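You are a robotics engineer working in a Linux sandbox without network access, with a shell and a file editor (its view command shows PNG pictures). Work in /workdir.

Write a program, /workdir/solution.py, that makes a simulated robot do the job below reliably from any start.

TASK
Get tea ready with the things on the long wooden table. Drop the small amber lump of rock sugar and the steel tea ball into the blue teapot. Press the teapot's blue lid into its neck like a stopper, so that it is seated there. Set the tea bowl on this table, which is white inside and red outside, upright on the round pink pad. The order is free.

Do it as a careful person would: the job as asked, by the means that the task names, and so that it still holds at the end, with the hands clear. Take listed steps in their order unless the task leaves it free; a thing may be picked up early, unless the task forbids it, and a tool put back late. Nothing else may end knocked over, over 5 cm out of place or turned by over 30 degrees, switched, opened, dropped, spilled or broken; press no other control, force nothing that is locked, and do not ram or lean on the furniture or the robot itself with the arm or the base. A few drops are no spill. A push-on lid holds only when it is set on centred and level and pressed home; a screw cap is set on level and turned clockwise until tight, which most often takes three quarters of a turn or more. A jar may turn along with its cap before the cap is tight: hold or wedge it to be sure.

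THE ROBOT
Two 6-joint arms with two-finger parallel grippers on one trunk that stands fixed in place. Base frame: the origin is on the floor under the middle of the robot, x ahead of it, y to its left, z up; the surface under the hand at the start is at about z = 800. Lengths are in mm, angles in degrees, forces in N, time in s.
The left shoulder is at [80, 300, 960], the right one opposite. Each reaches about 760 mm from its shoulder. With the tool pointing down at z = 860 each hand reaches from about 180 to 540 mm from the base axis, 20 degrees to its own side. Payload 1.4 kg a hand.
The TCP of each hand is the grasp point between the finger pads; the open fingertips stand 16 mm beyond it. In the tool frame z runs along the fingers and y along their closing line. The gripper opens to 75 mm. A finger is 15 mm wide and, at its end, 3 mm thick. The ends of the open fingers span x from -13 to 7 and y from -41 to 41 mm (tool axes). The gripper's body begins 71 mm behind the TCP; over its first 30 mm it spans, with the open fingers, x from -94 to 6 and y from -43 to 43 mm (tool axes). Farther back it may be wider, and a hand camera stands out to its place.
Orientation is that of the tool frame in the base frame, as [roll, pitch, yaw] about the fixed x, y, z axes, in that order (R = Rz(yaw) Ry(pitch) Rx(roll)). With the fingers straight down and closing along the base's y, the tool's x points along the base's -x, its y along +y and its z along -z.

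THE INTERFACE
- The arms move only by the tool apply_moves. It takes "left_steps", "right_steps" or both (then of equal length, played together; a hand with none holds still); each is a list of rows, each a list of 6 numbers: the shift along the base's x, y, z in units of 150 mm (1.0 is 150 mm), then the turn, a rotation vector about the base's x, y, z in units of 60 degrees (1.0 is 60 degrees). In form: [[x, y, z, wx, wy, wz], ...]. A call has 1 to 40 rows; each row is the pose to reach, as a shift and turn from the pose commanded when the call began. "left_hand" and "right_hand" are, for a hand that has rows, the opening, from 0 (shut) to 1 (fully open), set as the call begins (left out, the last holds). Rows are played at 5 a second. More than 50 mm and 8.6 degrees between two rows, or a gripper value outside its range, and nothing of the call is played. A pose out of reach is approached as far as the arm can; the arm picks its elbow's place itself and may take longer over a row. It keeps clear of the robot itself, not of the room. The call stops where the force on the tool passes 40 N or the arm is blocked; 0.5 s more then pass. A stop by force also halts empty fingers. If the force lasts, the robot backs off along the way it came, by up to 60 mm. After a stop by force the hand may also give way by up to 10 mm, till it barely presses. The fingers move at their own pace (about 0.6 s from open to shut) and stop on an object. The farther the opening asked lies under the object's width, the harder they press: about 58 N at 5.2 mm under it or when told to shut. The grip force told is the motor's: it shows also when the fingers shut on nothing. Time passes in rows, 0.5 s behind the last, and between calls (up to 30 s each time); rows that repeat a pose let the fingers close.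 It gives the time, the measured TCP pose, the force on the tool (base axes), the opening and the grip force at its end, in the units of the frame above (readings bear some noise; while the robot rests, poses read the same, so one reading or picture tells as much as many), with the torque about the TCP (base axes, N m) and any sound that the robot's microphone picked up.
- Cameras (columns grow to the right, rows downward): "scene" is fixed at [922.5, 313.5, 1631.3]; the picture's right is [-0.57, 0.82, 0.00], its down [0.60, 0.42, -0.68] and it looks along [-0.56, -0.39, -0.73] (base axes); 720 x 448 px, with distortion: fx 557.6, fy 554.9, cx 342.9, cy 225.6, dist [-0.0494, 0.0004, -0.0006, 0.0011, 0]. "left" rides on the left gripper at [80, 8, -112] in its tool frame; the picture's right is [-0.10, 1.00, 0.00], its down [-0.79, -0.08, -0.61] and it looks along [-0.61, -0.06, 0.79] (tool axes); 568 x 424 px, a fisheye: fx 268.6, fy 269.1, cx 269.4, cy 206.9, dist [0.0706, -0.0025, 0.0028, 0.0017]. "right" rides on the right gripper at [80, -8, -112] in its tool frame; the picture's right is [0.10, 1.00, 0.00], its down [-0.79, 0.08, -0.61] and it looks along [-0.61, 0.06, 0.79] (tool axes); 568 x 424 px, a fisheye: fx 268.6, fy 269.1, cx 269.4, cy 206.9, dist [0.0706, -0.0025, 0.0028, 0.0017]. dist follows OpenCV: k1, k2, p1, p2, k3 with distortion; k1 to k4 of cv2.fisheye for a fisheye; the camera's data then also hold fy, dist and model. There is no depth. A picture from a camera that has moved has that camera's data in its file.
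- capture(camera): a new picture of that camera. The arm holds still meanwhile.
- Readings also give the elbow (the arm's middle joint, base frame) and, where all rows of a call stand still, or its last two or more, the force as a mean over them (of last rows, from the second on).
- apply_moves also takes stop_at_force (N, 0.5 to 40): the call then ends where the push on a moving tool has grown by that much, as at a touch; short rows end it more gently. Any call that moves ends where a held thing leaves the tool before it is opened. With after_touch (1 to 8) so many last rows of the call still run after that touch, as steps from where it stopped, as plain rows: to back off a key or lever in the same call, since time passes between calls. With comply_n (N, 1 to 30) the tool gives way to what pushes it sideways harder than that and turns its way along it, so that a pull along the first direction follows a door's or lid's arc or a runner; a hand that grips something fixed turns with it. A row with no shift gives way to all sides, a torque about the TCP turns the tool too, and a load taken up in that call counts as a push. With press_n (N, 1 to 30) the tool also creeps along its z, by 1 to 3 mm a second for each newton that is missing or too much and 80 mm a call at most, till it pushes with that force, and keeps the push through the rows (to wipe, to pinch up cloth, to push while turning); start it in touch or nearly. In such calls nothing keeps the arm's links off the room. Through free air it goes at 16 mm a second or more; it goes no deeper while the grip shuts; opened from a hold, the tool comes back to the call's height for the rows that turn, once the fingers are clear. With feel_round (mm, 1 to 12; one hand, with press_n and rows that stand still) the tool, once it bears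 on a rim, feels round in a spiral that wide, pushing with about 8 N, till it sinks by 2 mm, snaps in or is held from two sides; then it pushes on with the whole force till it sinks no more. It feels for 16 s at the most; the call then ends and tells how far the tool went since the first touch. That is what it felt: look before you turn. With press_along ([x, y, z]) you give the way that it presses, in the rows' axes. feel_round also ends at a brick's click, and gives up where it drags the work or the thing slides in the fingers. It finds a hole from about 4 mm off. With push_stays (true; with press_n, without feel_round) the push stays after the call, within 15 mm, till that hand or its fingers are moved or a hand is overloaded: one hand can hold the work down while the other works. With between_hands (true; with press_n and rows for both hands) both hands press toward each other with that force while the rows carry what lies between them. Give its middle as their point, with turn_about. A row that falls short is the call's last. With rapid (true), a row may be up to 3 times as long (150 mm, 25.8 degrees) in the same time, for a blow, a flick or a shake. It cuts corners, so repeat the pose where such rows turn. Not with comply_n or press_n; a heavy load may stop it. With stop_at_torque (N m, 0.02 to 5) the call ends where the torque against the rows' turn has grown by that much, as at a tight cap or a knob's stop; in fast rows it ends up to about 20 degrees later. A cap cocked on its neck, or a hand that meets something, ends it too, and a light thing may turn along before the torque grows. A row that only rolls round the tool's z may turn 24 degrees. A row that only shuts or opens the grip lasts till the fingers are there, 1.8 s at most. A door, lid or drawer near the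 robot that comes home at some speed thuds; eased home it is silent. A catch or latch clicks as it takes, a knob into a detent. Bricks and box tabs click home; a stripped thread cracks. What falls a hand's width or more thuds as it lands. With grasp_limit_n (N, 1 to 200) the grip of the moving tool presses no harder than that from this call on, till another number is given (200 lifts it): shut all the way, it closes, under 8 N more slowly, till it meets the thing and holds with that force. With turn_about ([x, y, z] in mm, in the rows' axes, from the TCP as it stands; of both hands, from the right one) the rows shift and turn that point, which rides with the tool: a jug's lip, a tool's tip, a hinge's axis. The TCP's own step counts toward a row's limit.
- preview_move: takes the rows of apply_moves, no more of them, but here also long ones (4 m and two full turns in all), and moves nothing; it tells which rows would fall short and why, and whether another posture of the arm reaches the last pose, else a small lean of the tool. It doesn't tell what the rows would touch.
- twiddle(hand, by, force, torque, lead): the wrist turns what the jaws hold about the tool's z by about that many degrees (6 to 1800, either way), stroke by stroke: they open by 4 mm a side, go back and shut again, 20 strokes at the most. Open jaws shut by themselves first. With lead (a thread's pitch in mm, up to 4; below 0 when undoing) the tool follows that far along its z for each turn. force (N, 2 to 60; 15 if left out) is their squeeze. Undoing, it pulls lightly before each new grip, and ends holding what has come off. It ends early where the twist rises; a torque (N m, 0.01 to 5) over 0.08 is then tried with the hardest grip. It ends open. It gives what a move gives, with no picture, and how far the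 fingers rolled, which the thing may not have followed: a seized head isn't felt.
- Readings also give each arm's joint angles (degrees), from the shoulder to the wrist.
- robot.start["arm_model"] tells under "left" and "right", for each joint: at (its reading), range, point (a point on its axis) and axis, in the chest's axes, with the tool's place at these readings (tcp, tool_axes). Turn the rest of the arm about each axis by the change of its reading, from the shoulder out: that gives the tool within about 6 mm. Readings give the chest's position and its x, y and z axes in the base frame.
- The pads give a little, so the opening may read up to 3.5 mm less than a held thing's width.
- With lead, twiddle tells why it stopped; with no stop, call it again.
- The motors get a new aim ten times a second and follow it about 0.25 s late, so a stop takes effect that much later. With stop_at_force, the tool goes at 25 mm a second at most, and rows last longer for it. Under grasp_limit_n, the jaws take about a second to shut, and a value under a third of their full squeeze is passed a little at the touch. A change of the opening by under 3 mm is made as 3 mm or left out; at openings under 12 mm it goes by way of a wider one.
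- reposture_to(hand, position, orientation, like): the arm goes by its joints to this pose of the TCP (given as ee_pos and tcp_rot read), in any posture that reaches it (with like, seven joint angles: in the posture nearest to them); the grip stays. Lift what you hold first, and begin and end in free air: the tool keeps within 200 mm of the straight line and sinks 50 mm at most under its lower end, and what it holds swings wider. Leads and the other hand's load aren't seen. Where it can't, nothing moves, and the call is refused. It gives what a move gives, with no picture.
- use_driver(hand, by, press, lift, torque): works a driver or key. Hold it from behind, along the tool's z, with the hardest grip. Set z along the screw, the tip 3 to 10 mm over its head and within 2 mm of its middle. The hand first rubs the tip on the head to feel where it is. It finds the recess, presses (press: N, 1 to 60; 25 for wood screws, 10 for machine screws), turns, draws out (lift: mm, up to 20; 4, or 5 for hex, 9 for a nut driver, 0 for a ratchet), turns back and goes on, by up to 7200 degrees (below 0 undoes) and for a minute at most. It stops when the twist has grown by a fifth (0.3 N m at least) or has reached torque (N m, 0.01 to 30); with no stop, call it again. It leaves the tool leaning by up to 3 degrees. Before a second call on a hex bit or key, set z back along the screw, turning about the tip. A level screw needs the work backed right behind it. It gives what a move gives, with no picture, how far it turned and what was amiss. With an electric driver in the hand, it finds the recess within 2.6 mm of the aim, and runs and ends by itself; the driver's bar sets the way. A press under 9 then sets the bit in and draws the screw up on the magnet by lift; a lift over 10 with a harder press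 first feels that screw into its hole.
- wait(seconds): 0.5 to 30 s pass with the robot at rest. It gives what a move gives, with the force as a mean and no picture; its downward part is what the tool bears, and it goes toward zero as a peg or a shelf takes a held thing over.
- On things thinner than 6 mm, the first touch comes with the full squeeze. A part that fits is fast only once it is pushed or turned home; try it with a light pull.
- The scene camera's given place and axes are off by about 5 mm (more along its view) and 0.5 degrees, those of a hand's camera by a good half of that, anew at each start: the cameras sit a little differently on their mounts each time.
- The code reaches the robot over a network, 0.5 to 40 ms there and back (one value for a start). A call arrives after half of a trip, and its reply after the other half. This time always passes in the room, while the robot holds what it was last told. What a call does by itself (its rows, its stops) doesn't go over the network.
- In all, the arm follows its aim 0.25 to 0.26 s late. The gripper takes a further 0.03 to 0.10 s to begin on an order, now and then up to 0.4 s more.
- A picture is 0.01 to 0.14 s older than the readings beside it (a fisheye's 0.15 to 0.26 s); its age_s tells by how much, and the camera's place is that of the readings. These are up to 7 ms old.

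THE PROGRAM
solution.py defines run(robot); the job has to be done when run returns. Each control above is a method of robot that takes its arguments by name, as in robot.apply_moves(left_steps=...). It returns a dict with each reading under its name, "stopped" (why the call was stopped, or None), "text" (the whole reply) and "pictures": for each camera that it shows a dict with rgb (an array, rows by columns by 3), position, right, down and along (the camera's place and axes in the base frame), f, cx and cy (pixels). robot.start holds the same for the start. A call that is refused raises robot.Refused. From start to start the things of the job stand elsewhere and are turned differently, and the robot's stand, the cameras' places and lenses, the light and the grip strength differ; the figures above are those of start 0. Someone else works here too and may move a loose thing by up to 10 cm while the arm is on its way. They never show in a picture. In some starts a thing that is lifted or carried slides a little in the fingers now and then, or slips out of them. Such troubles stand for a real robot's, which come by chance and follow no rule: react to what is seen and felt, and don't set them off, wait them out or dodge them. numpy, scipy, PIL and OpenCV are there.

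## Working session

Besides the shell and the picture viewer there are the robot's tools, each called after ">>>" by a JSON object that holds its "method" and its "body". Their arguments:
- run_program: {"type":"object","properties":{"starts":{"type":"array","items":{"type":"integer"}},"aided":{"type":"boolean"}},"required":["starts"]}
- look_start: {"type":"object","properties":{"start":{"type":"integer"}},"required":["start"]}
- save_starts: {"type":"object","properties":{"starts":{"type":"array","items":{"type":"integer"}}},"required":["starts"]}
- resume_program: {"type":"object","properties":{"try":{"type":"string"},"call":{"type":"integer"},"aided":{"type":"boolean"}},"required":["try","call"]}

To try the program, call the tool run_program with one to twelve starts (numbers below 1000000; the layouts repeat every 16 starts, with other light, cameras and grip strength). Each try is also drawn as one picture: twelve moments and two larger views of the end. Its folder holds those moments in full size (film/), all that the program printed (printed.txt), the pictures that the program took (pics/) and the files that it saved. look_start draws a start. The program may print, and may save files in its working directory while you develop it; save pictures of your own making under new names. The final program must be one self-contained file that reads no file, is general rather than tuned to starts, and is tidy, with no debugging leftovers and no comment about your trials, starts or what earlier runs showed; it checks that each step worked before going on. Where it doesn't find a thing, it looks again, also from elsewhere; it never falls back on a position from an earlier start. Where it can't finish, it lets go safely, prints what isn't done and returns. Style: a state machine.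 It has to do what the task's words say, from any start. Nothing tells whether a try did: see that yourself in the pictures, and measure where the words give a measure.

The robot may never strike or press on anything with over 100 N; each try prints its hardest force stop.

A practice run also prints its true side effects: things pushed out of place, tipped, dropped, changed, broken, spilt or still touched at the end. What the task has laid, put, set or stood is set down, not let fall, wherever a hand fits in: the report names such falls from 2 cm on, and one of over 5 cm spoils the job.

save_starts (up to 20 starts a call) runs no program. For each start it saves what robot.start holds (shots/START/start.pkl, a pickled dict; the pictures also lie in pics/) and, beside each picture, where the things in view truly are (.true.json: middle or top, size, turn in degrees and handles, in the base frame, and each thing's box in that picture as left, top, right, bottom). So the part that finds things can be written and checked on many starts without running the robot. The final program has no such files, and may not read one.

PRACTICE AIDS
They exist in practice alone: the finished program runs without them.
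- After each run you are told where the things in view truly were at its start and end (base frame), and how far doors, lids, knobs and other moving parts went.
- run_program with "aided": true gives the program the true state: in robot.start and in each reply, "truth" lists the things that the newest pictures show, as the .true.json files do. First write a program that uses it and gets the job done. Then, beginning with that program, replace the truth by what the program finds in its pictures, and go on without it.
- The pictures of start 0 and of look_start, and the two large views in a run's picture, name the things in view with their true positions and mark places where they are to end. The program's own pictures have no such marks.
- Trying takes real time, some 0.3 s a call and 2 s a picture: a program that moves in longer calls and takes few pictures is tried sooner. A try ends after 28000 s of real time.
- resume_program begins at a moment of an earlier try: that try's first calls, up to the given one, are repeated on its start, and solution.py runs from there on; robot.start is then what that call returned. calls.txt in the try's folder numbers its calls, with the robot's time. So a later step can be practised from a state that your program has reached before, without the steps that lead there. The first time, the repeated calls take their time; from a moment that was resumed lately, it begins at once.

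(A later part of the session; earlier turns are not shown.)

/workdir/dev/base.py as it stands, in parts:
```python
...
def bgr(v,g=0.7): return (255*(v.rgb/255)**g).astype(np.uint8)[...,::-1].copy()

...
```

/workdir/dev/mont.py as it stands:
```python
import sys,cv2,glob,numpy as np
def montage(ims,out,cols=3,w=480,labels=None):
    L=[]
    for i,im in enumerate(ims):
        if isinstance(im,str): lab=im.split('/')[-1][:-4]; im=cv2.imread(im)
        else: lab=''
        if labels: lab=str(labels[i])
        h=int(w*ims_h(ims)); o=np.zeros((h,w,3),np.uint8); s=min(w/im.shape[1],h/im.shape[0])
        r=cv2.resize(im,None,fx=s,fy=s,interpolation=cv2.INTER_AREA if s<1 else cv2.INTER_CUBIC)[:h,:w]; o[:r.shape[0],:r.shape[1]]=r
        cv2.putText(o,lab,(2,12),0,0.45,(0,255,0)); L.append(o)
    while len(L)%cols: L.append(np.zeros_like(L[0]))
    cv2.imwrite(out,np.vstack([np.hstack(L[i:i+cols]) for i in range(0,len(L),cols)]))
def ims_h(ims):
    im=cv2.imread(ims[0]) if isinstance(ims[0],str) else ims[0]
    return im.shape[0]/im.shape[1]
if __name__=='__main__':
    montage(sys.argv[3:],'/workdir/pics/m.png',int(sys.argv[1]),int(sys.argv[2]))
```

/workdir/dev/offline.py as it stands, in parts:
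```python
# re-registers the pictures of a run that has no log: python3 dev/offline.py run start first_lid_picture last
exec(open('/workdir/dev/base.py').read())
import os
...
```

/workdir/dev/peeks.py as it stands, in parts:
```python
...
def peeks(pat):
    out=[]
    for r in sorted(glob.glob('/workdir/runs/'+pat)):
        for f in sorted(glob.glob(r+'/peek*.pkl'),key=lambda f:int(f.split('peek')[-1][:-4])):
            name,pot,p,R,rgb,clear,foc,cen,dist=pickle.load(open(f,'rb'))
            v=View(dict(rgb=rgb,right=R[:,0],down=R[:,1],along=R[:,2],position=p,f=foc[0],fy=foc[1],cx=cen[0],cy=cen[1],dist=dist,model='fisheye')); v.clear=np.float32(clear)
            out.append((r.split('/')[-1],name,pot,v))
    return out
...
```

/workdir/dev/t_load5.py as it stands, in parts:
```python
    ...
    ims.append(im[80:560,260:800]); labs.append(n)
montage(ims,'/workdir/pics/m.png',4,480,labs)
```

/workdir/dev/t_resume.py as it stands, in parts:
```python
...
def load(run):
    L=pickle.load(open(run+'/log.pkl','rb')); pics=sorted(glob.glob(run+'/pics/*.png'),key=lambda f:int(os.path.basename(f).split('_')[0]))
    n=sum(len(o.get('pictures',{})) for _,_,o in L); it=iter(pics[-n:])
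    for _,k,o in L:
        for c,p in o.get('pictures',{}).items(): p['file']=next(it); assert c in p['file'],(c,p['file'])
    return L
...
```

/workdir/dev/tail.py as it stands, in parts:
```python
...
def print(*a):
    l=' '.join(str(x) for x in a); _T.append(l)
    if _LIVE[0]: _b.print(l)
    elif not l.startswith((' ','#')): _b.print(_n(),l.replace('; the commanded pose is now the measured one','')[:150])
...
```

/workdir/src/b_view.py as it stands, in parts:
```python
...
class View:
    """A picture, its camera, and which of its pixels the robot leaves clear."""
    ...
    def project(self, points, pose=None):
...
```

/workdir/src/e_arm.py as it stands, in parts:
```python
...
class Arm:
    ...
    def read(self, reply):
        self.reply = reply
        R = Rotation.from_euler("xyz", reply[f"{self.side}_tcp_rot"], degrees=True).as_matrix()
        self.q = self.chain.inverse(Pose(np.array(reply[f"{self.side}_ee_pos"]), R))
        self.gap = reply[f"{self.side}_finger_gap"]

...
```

```bash
cd /workdir; python3 - <<'E'
exec(open('/workdir/dev/base.py').read())
import os
POT={5032:(470,71),5033:(420,65),5034:(436,129),5035:(420,91),5036:(520,183),5037:(482,-125),5038:(481,83),5039:(420,118),5040:(492,59),5041:(482,-62),5042:(466,-114),5043:(446,42)}
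tiles=[];ends=[]
for s,(x,y) in POT.items():
    run=glob.glob('runs/06[56]_start%d'%s)[0]; c=[]
    for f in sorted(glob.glob(run+'/pics/*.json')):
        if 'scene' in f: continue
        j=json.load(open(f)); p=np.array(j['position'])
        if np.hypot(p[0]-x,p[1]-y)<40 and p[2]>1060: c.append((f,j))
    f,j=c[-1]; v=View(dict(j,rgb=cv2.imread(f[:-4]+'png')[...,::-1]))
    u=v.project(np.array([x,y,880.]))
    im=cv2.resize(cv2.getRectSubPix(bgr(v,.6),(170,170),tuple(map(float,u))),(340,340),interpolation=cv2.INTER_CUBIC)
    cv2.putText(im,'%d %s n=%d'%(s,os.path.basename(f)[:-5],len(c)),(4,18),0,.55,(0,255,255),2); tiles.append(im)
    e=cv2.resize(cv2.imread(sorted(glob.glob(run+'/pics/*scene.png'))[-1]),(480,299)); cv2.putText(e,str(s),(4,18),0,.6,(0,255,255),2); ends.append(e)
cv2.imwrite('pics/m.png',np.vstack([np.hstack(tiles[i:i+4]) for i in (0,4,8)]))
cv2.imwrite('pics/m2.png',np.vstack([np.hstack(ends[i:i+3]) for i in (0,3,6,9)]))
E
```

```text
(no output)
```

View /workdir/pics/m.png

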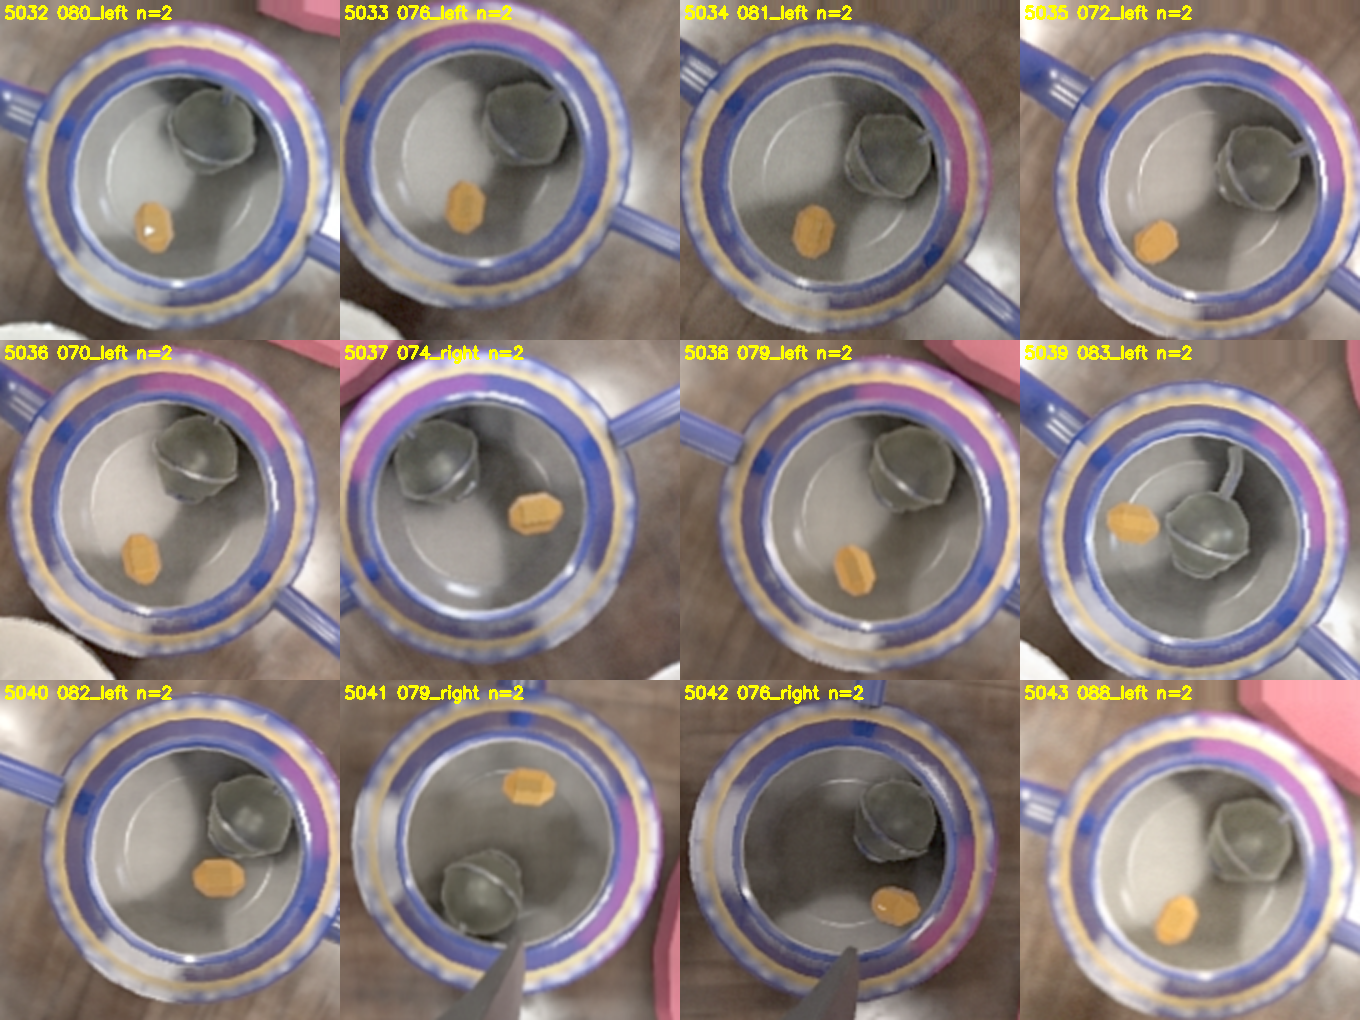

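View /workdir/pics/m2.png

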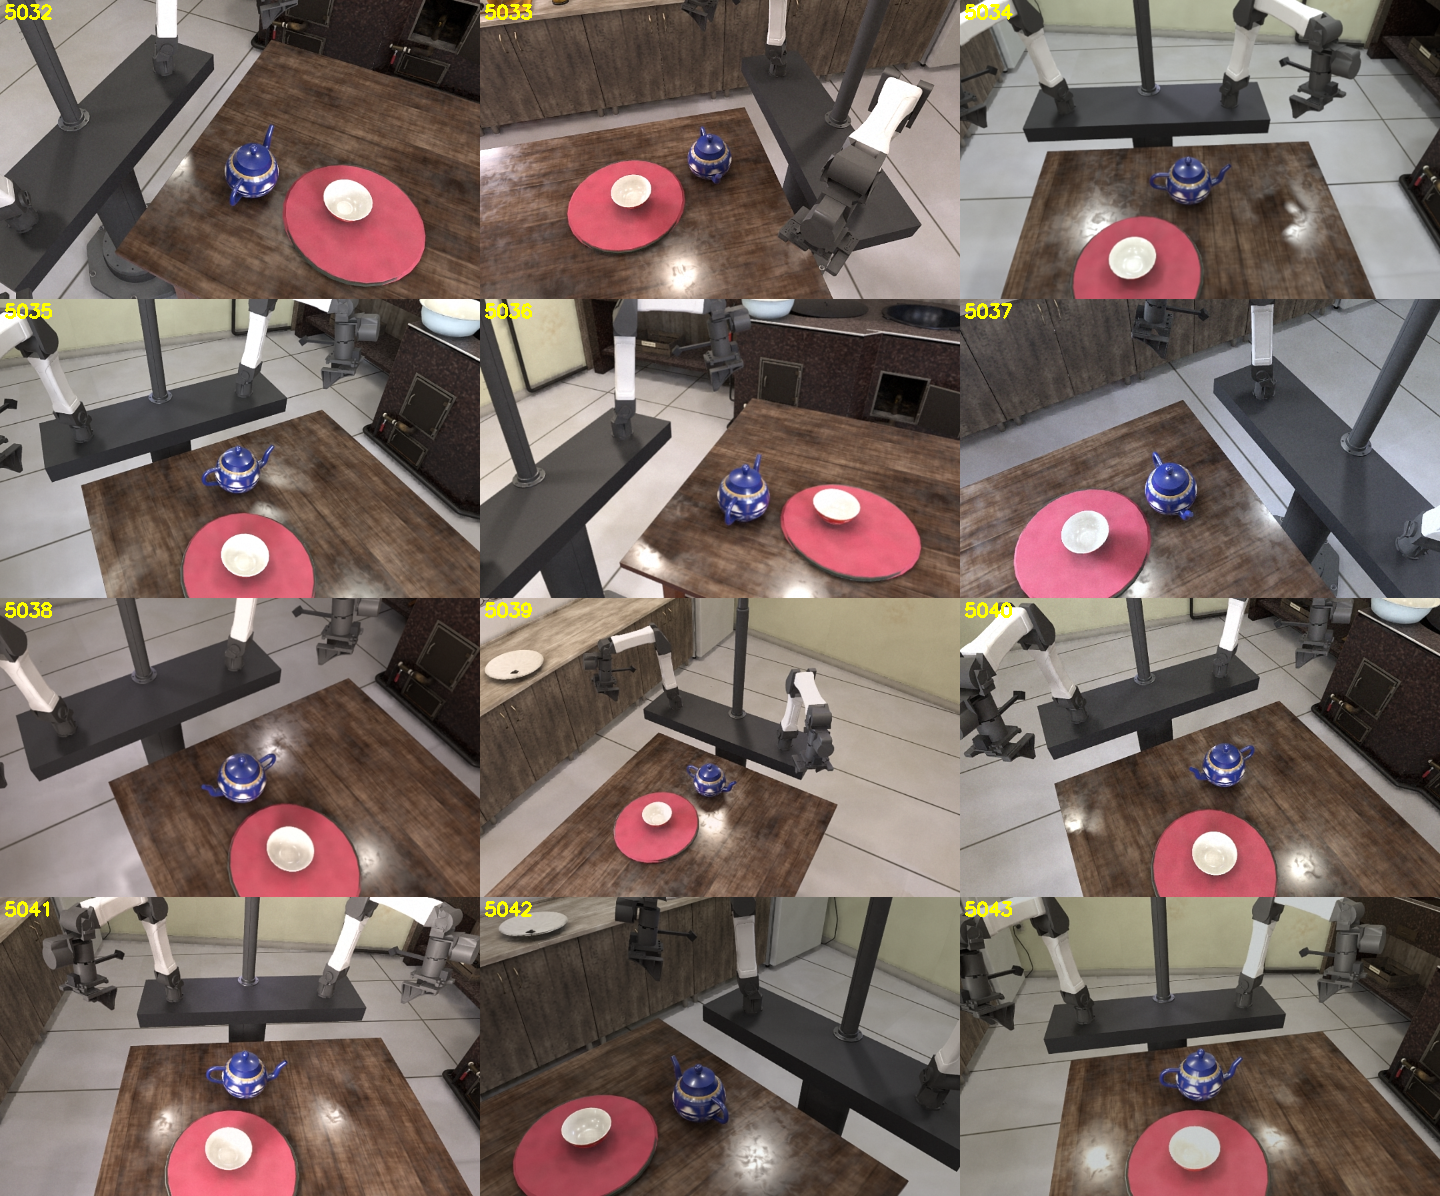

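View /workdir/runs/066_start5041/film.png

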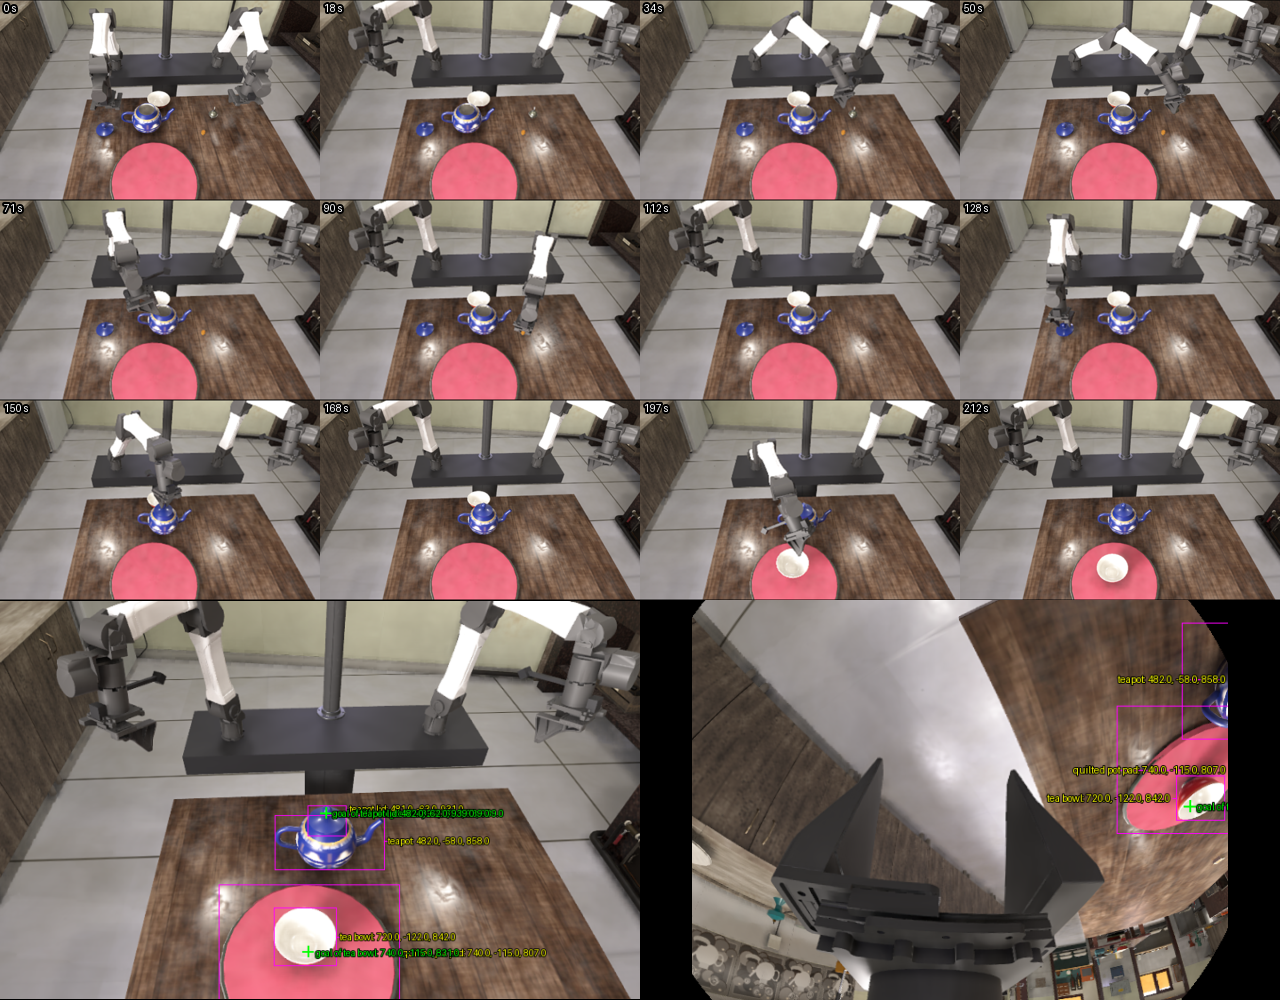

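```bash
cd /workdir; python3 - <<'E'
import cv2,glob,json,numpy as np,os
fs=sorted(glob.glob('runs/066_start5041/pics/*.png'))[2:14]
ims=[]
for f in fs:
    j=json.load(open(f[:-3]+'json')); print(os.path.basename(f),j['position'])
for f in [f for f in fs if 'scene' in f][:4]:
    im=cv2.imread(f); cv2.putText(im,os.path.basename(f),(6,22),0,.7,(0,255,255),2); ims.append(im)
while len(ims)<4: ims.append(ims[0]*0)
cv2.imwrite('pics/m.png',np.vstack([np.hstack(ims[:2]),np.hstack(ims[2:])]))
E
head -24 runs/066_start5041/calls.txt | tr '\n' ';'; md5sum solution.py old/solution_065_final.py runs/066_start5043/solution.py; python3 -m pyflakes solution.py 2>/dev/null; sed -n 1,30p solution.py; grep -n "#" solution.py | grep -v "# ---" | head -40
```

```text
000_scene.png [1107.7, -141.7, 1571.9]
005_left.png [270.2, 216.4, 1116.4]
007_left.png [375.7, 236.8, 1101.6]
011_right.png [270.1, -215.5, 1116.6]
013_right.png [376.6, -236.0, 1101.9]
016_scene.png [1107.7, -141.7, 1571.9]
017_scene.png [1107.7, -141.7, 1571.9]
020_right.png [330.6, 36.0, 924.7]
022_right.png [346.0, 55.7, 896.7]
027_right.png [360.5, 75.9, 866.2]
035_scene.png [1107.7, -141.7, 1571.9]
036_right.png [361.6, 76.3, 904.1]
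1 1.8 s apply_moves;2 3.5 s apply_moves;3 5.5 s apply_moves;4 5.5 s capture;5 7.4 s apply_moves;6 7.4 s capture;7 11.0 s apply_moves;8 12.9 s apply_moves;9 12.9 s capture;10 14.9 s apply_moves;11 14.9 s capture;12 18.5 s apply_moves;13 18.5 s capture;14 25.1 s capture;15 34.2 s apply_moves;16 34.2 s capture;17 36.4 s apply_moves;18 36.4 s capture;19 38.5 s apply_moves;20 39.5 s apply_moves;21 40.4 s apply_moves;22 40.4 s capture;23 41.7 s apply_moves;24 42.6 s apply_moves;fea5a833b59408b90904d480d498f3f2  solution.py
fea5a833b59408b90904d480d498f3f2  old/solution_065_final.py
fea5a833b59408b90904d480d498f3f2  runs/066_start5043/solution.py
"""Get tea ready: sugar and tea ball into the teapot, lid pressed home, bowl onto the pad.

The arms' readings are off by degrees, so each hand picture is matched to the wood grain of the
table, which gives the hand's true pose.  Things are found by their outlines, poses are chosen for
reach and clearance, and a state machine does and checks one step after the other.
Lengths are in mm, angles in degrees, forces in N.
"""
import itertools
from collections import Counter
from contextlib import suppress
from dataclasses import dataclass, field

import cv2
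import numpy as np
from scipy.spatial.transform import Rotation

TABLE = 800.0
SIDES = ("left", "right")
UP = np.array([0.0, 0.0, 1.0])
DOWN = np.diag([-1.0, 1.0, -1.0])
FULL_GAP = 75.0


class Setback(Exception):
    """A step did not go as planned; the state machine looks again and tries anew."""


# ---------------------------------------------------------------------------------------------
# Geometry
# ---------------------------------------------------------------------------------------------
29:# Geometry
158:# Kinematics
240:# Pictures
389:# The hands' true poses, from the table's grain
649:# The things and their outlines
963:# Moving an arm
1083:# What is known of the table
1235:# Choosing poses and routes.  A plan is (cost, pose); one that cannot be done costs infinitely much.
1447:# The state machine
1466:    # Stations of the left hand (point, azimuth, lean); the right hand's are their mirror images.
1499:    # Helpers
1617:    # States
```

View /workdir/pics/m.png

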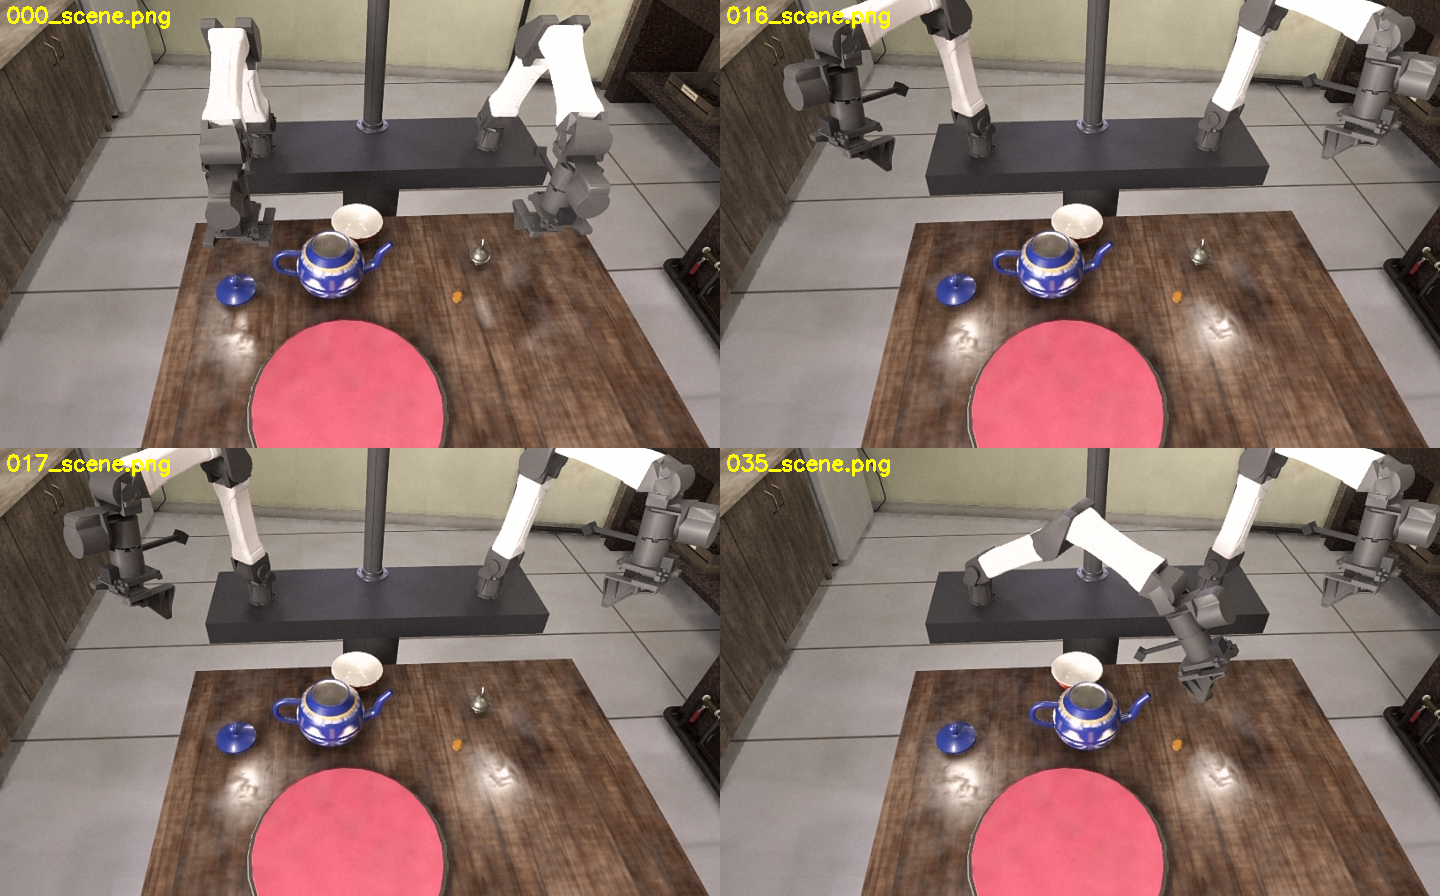

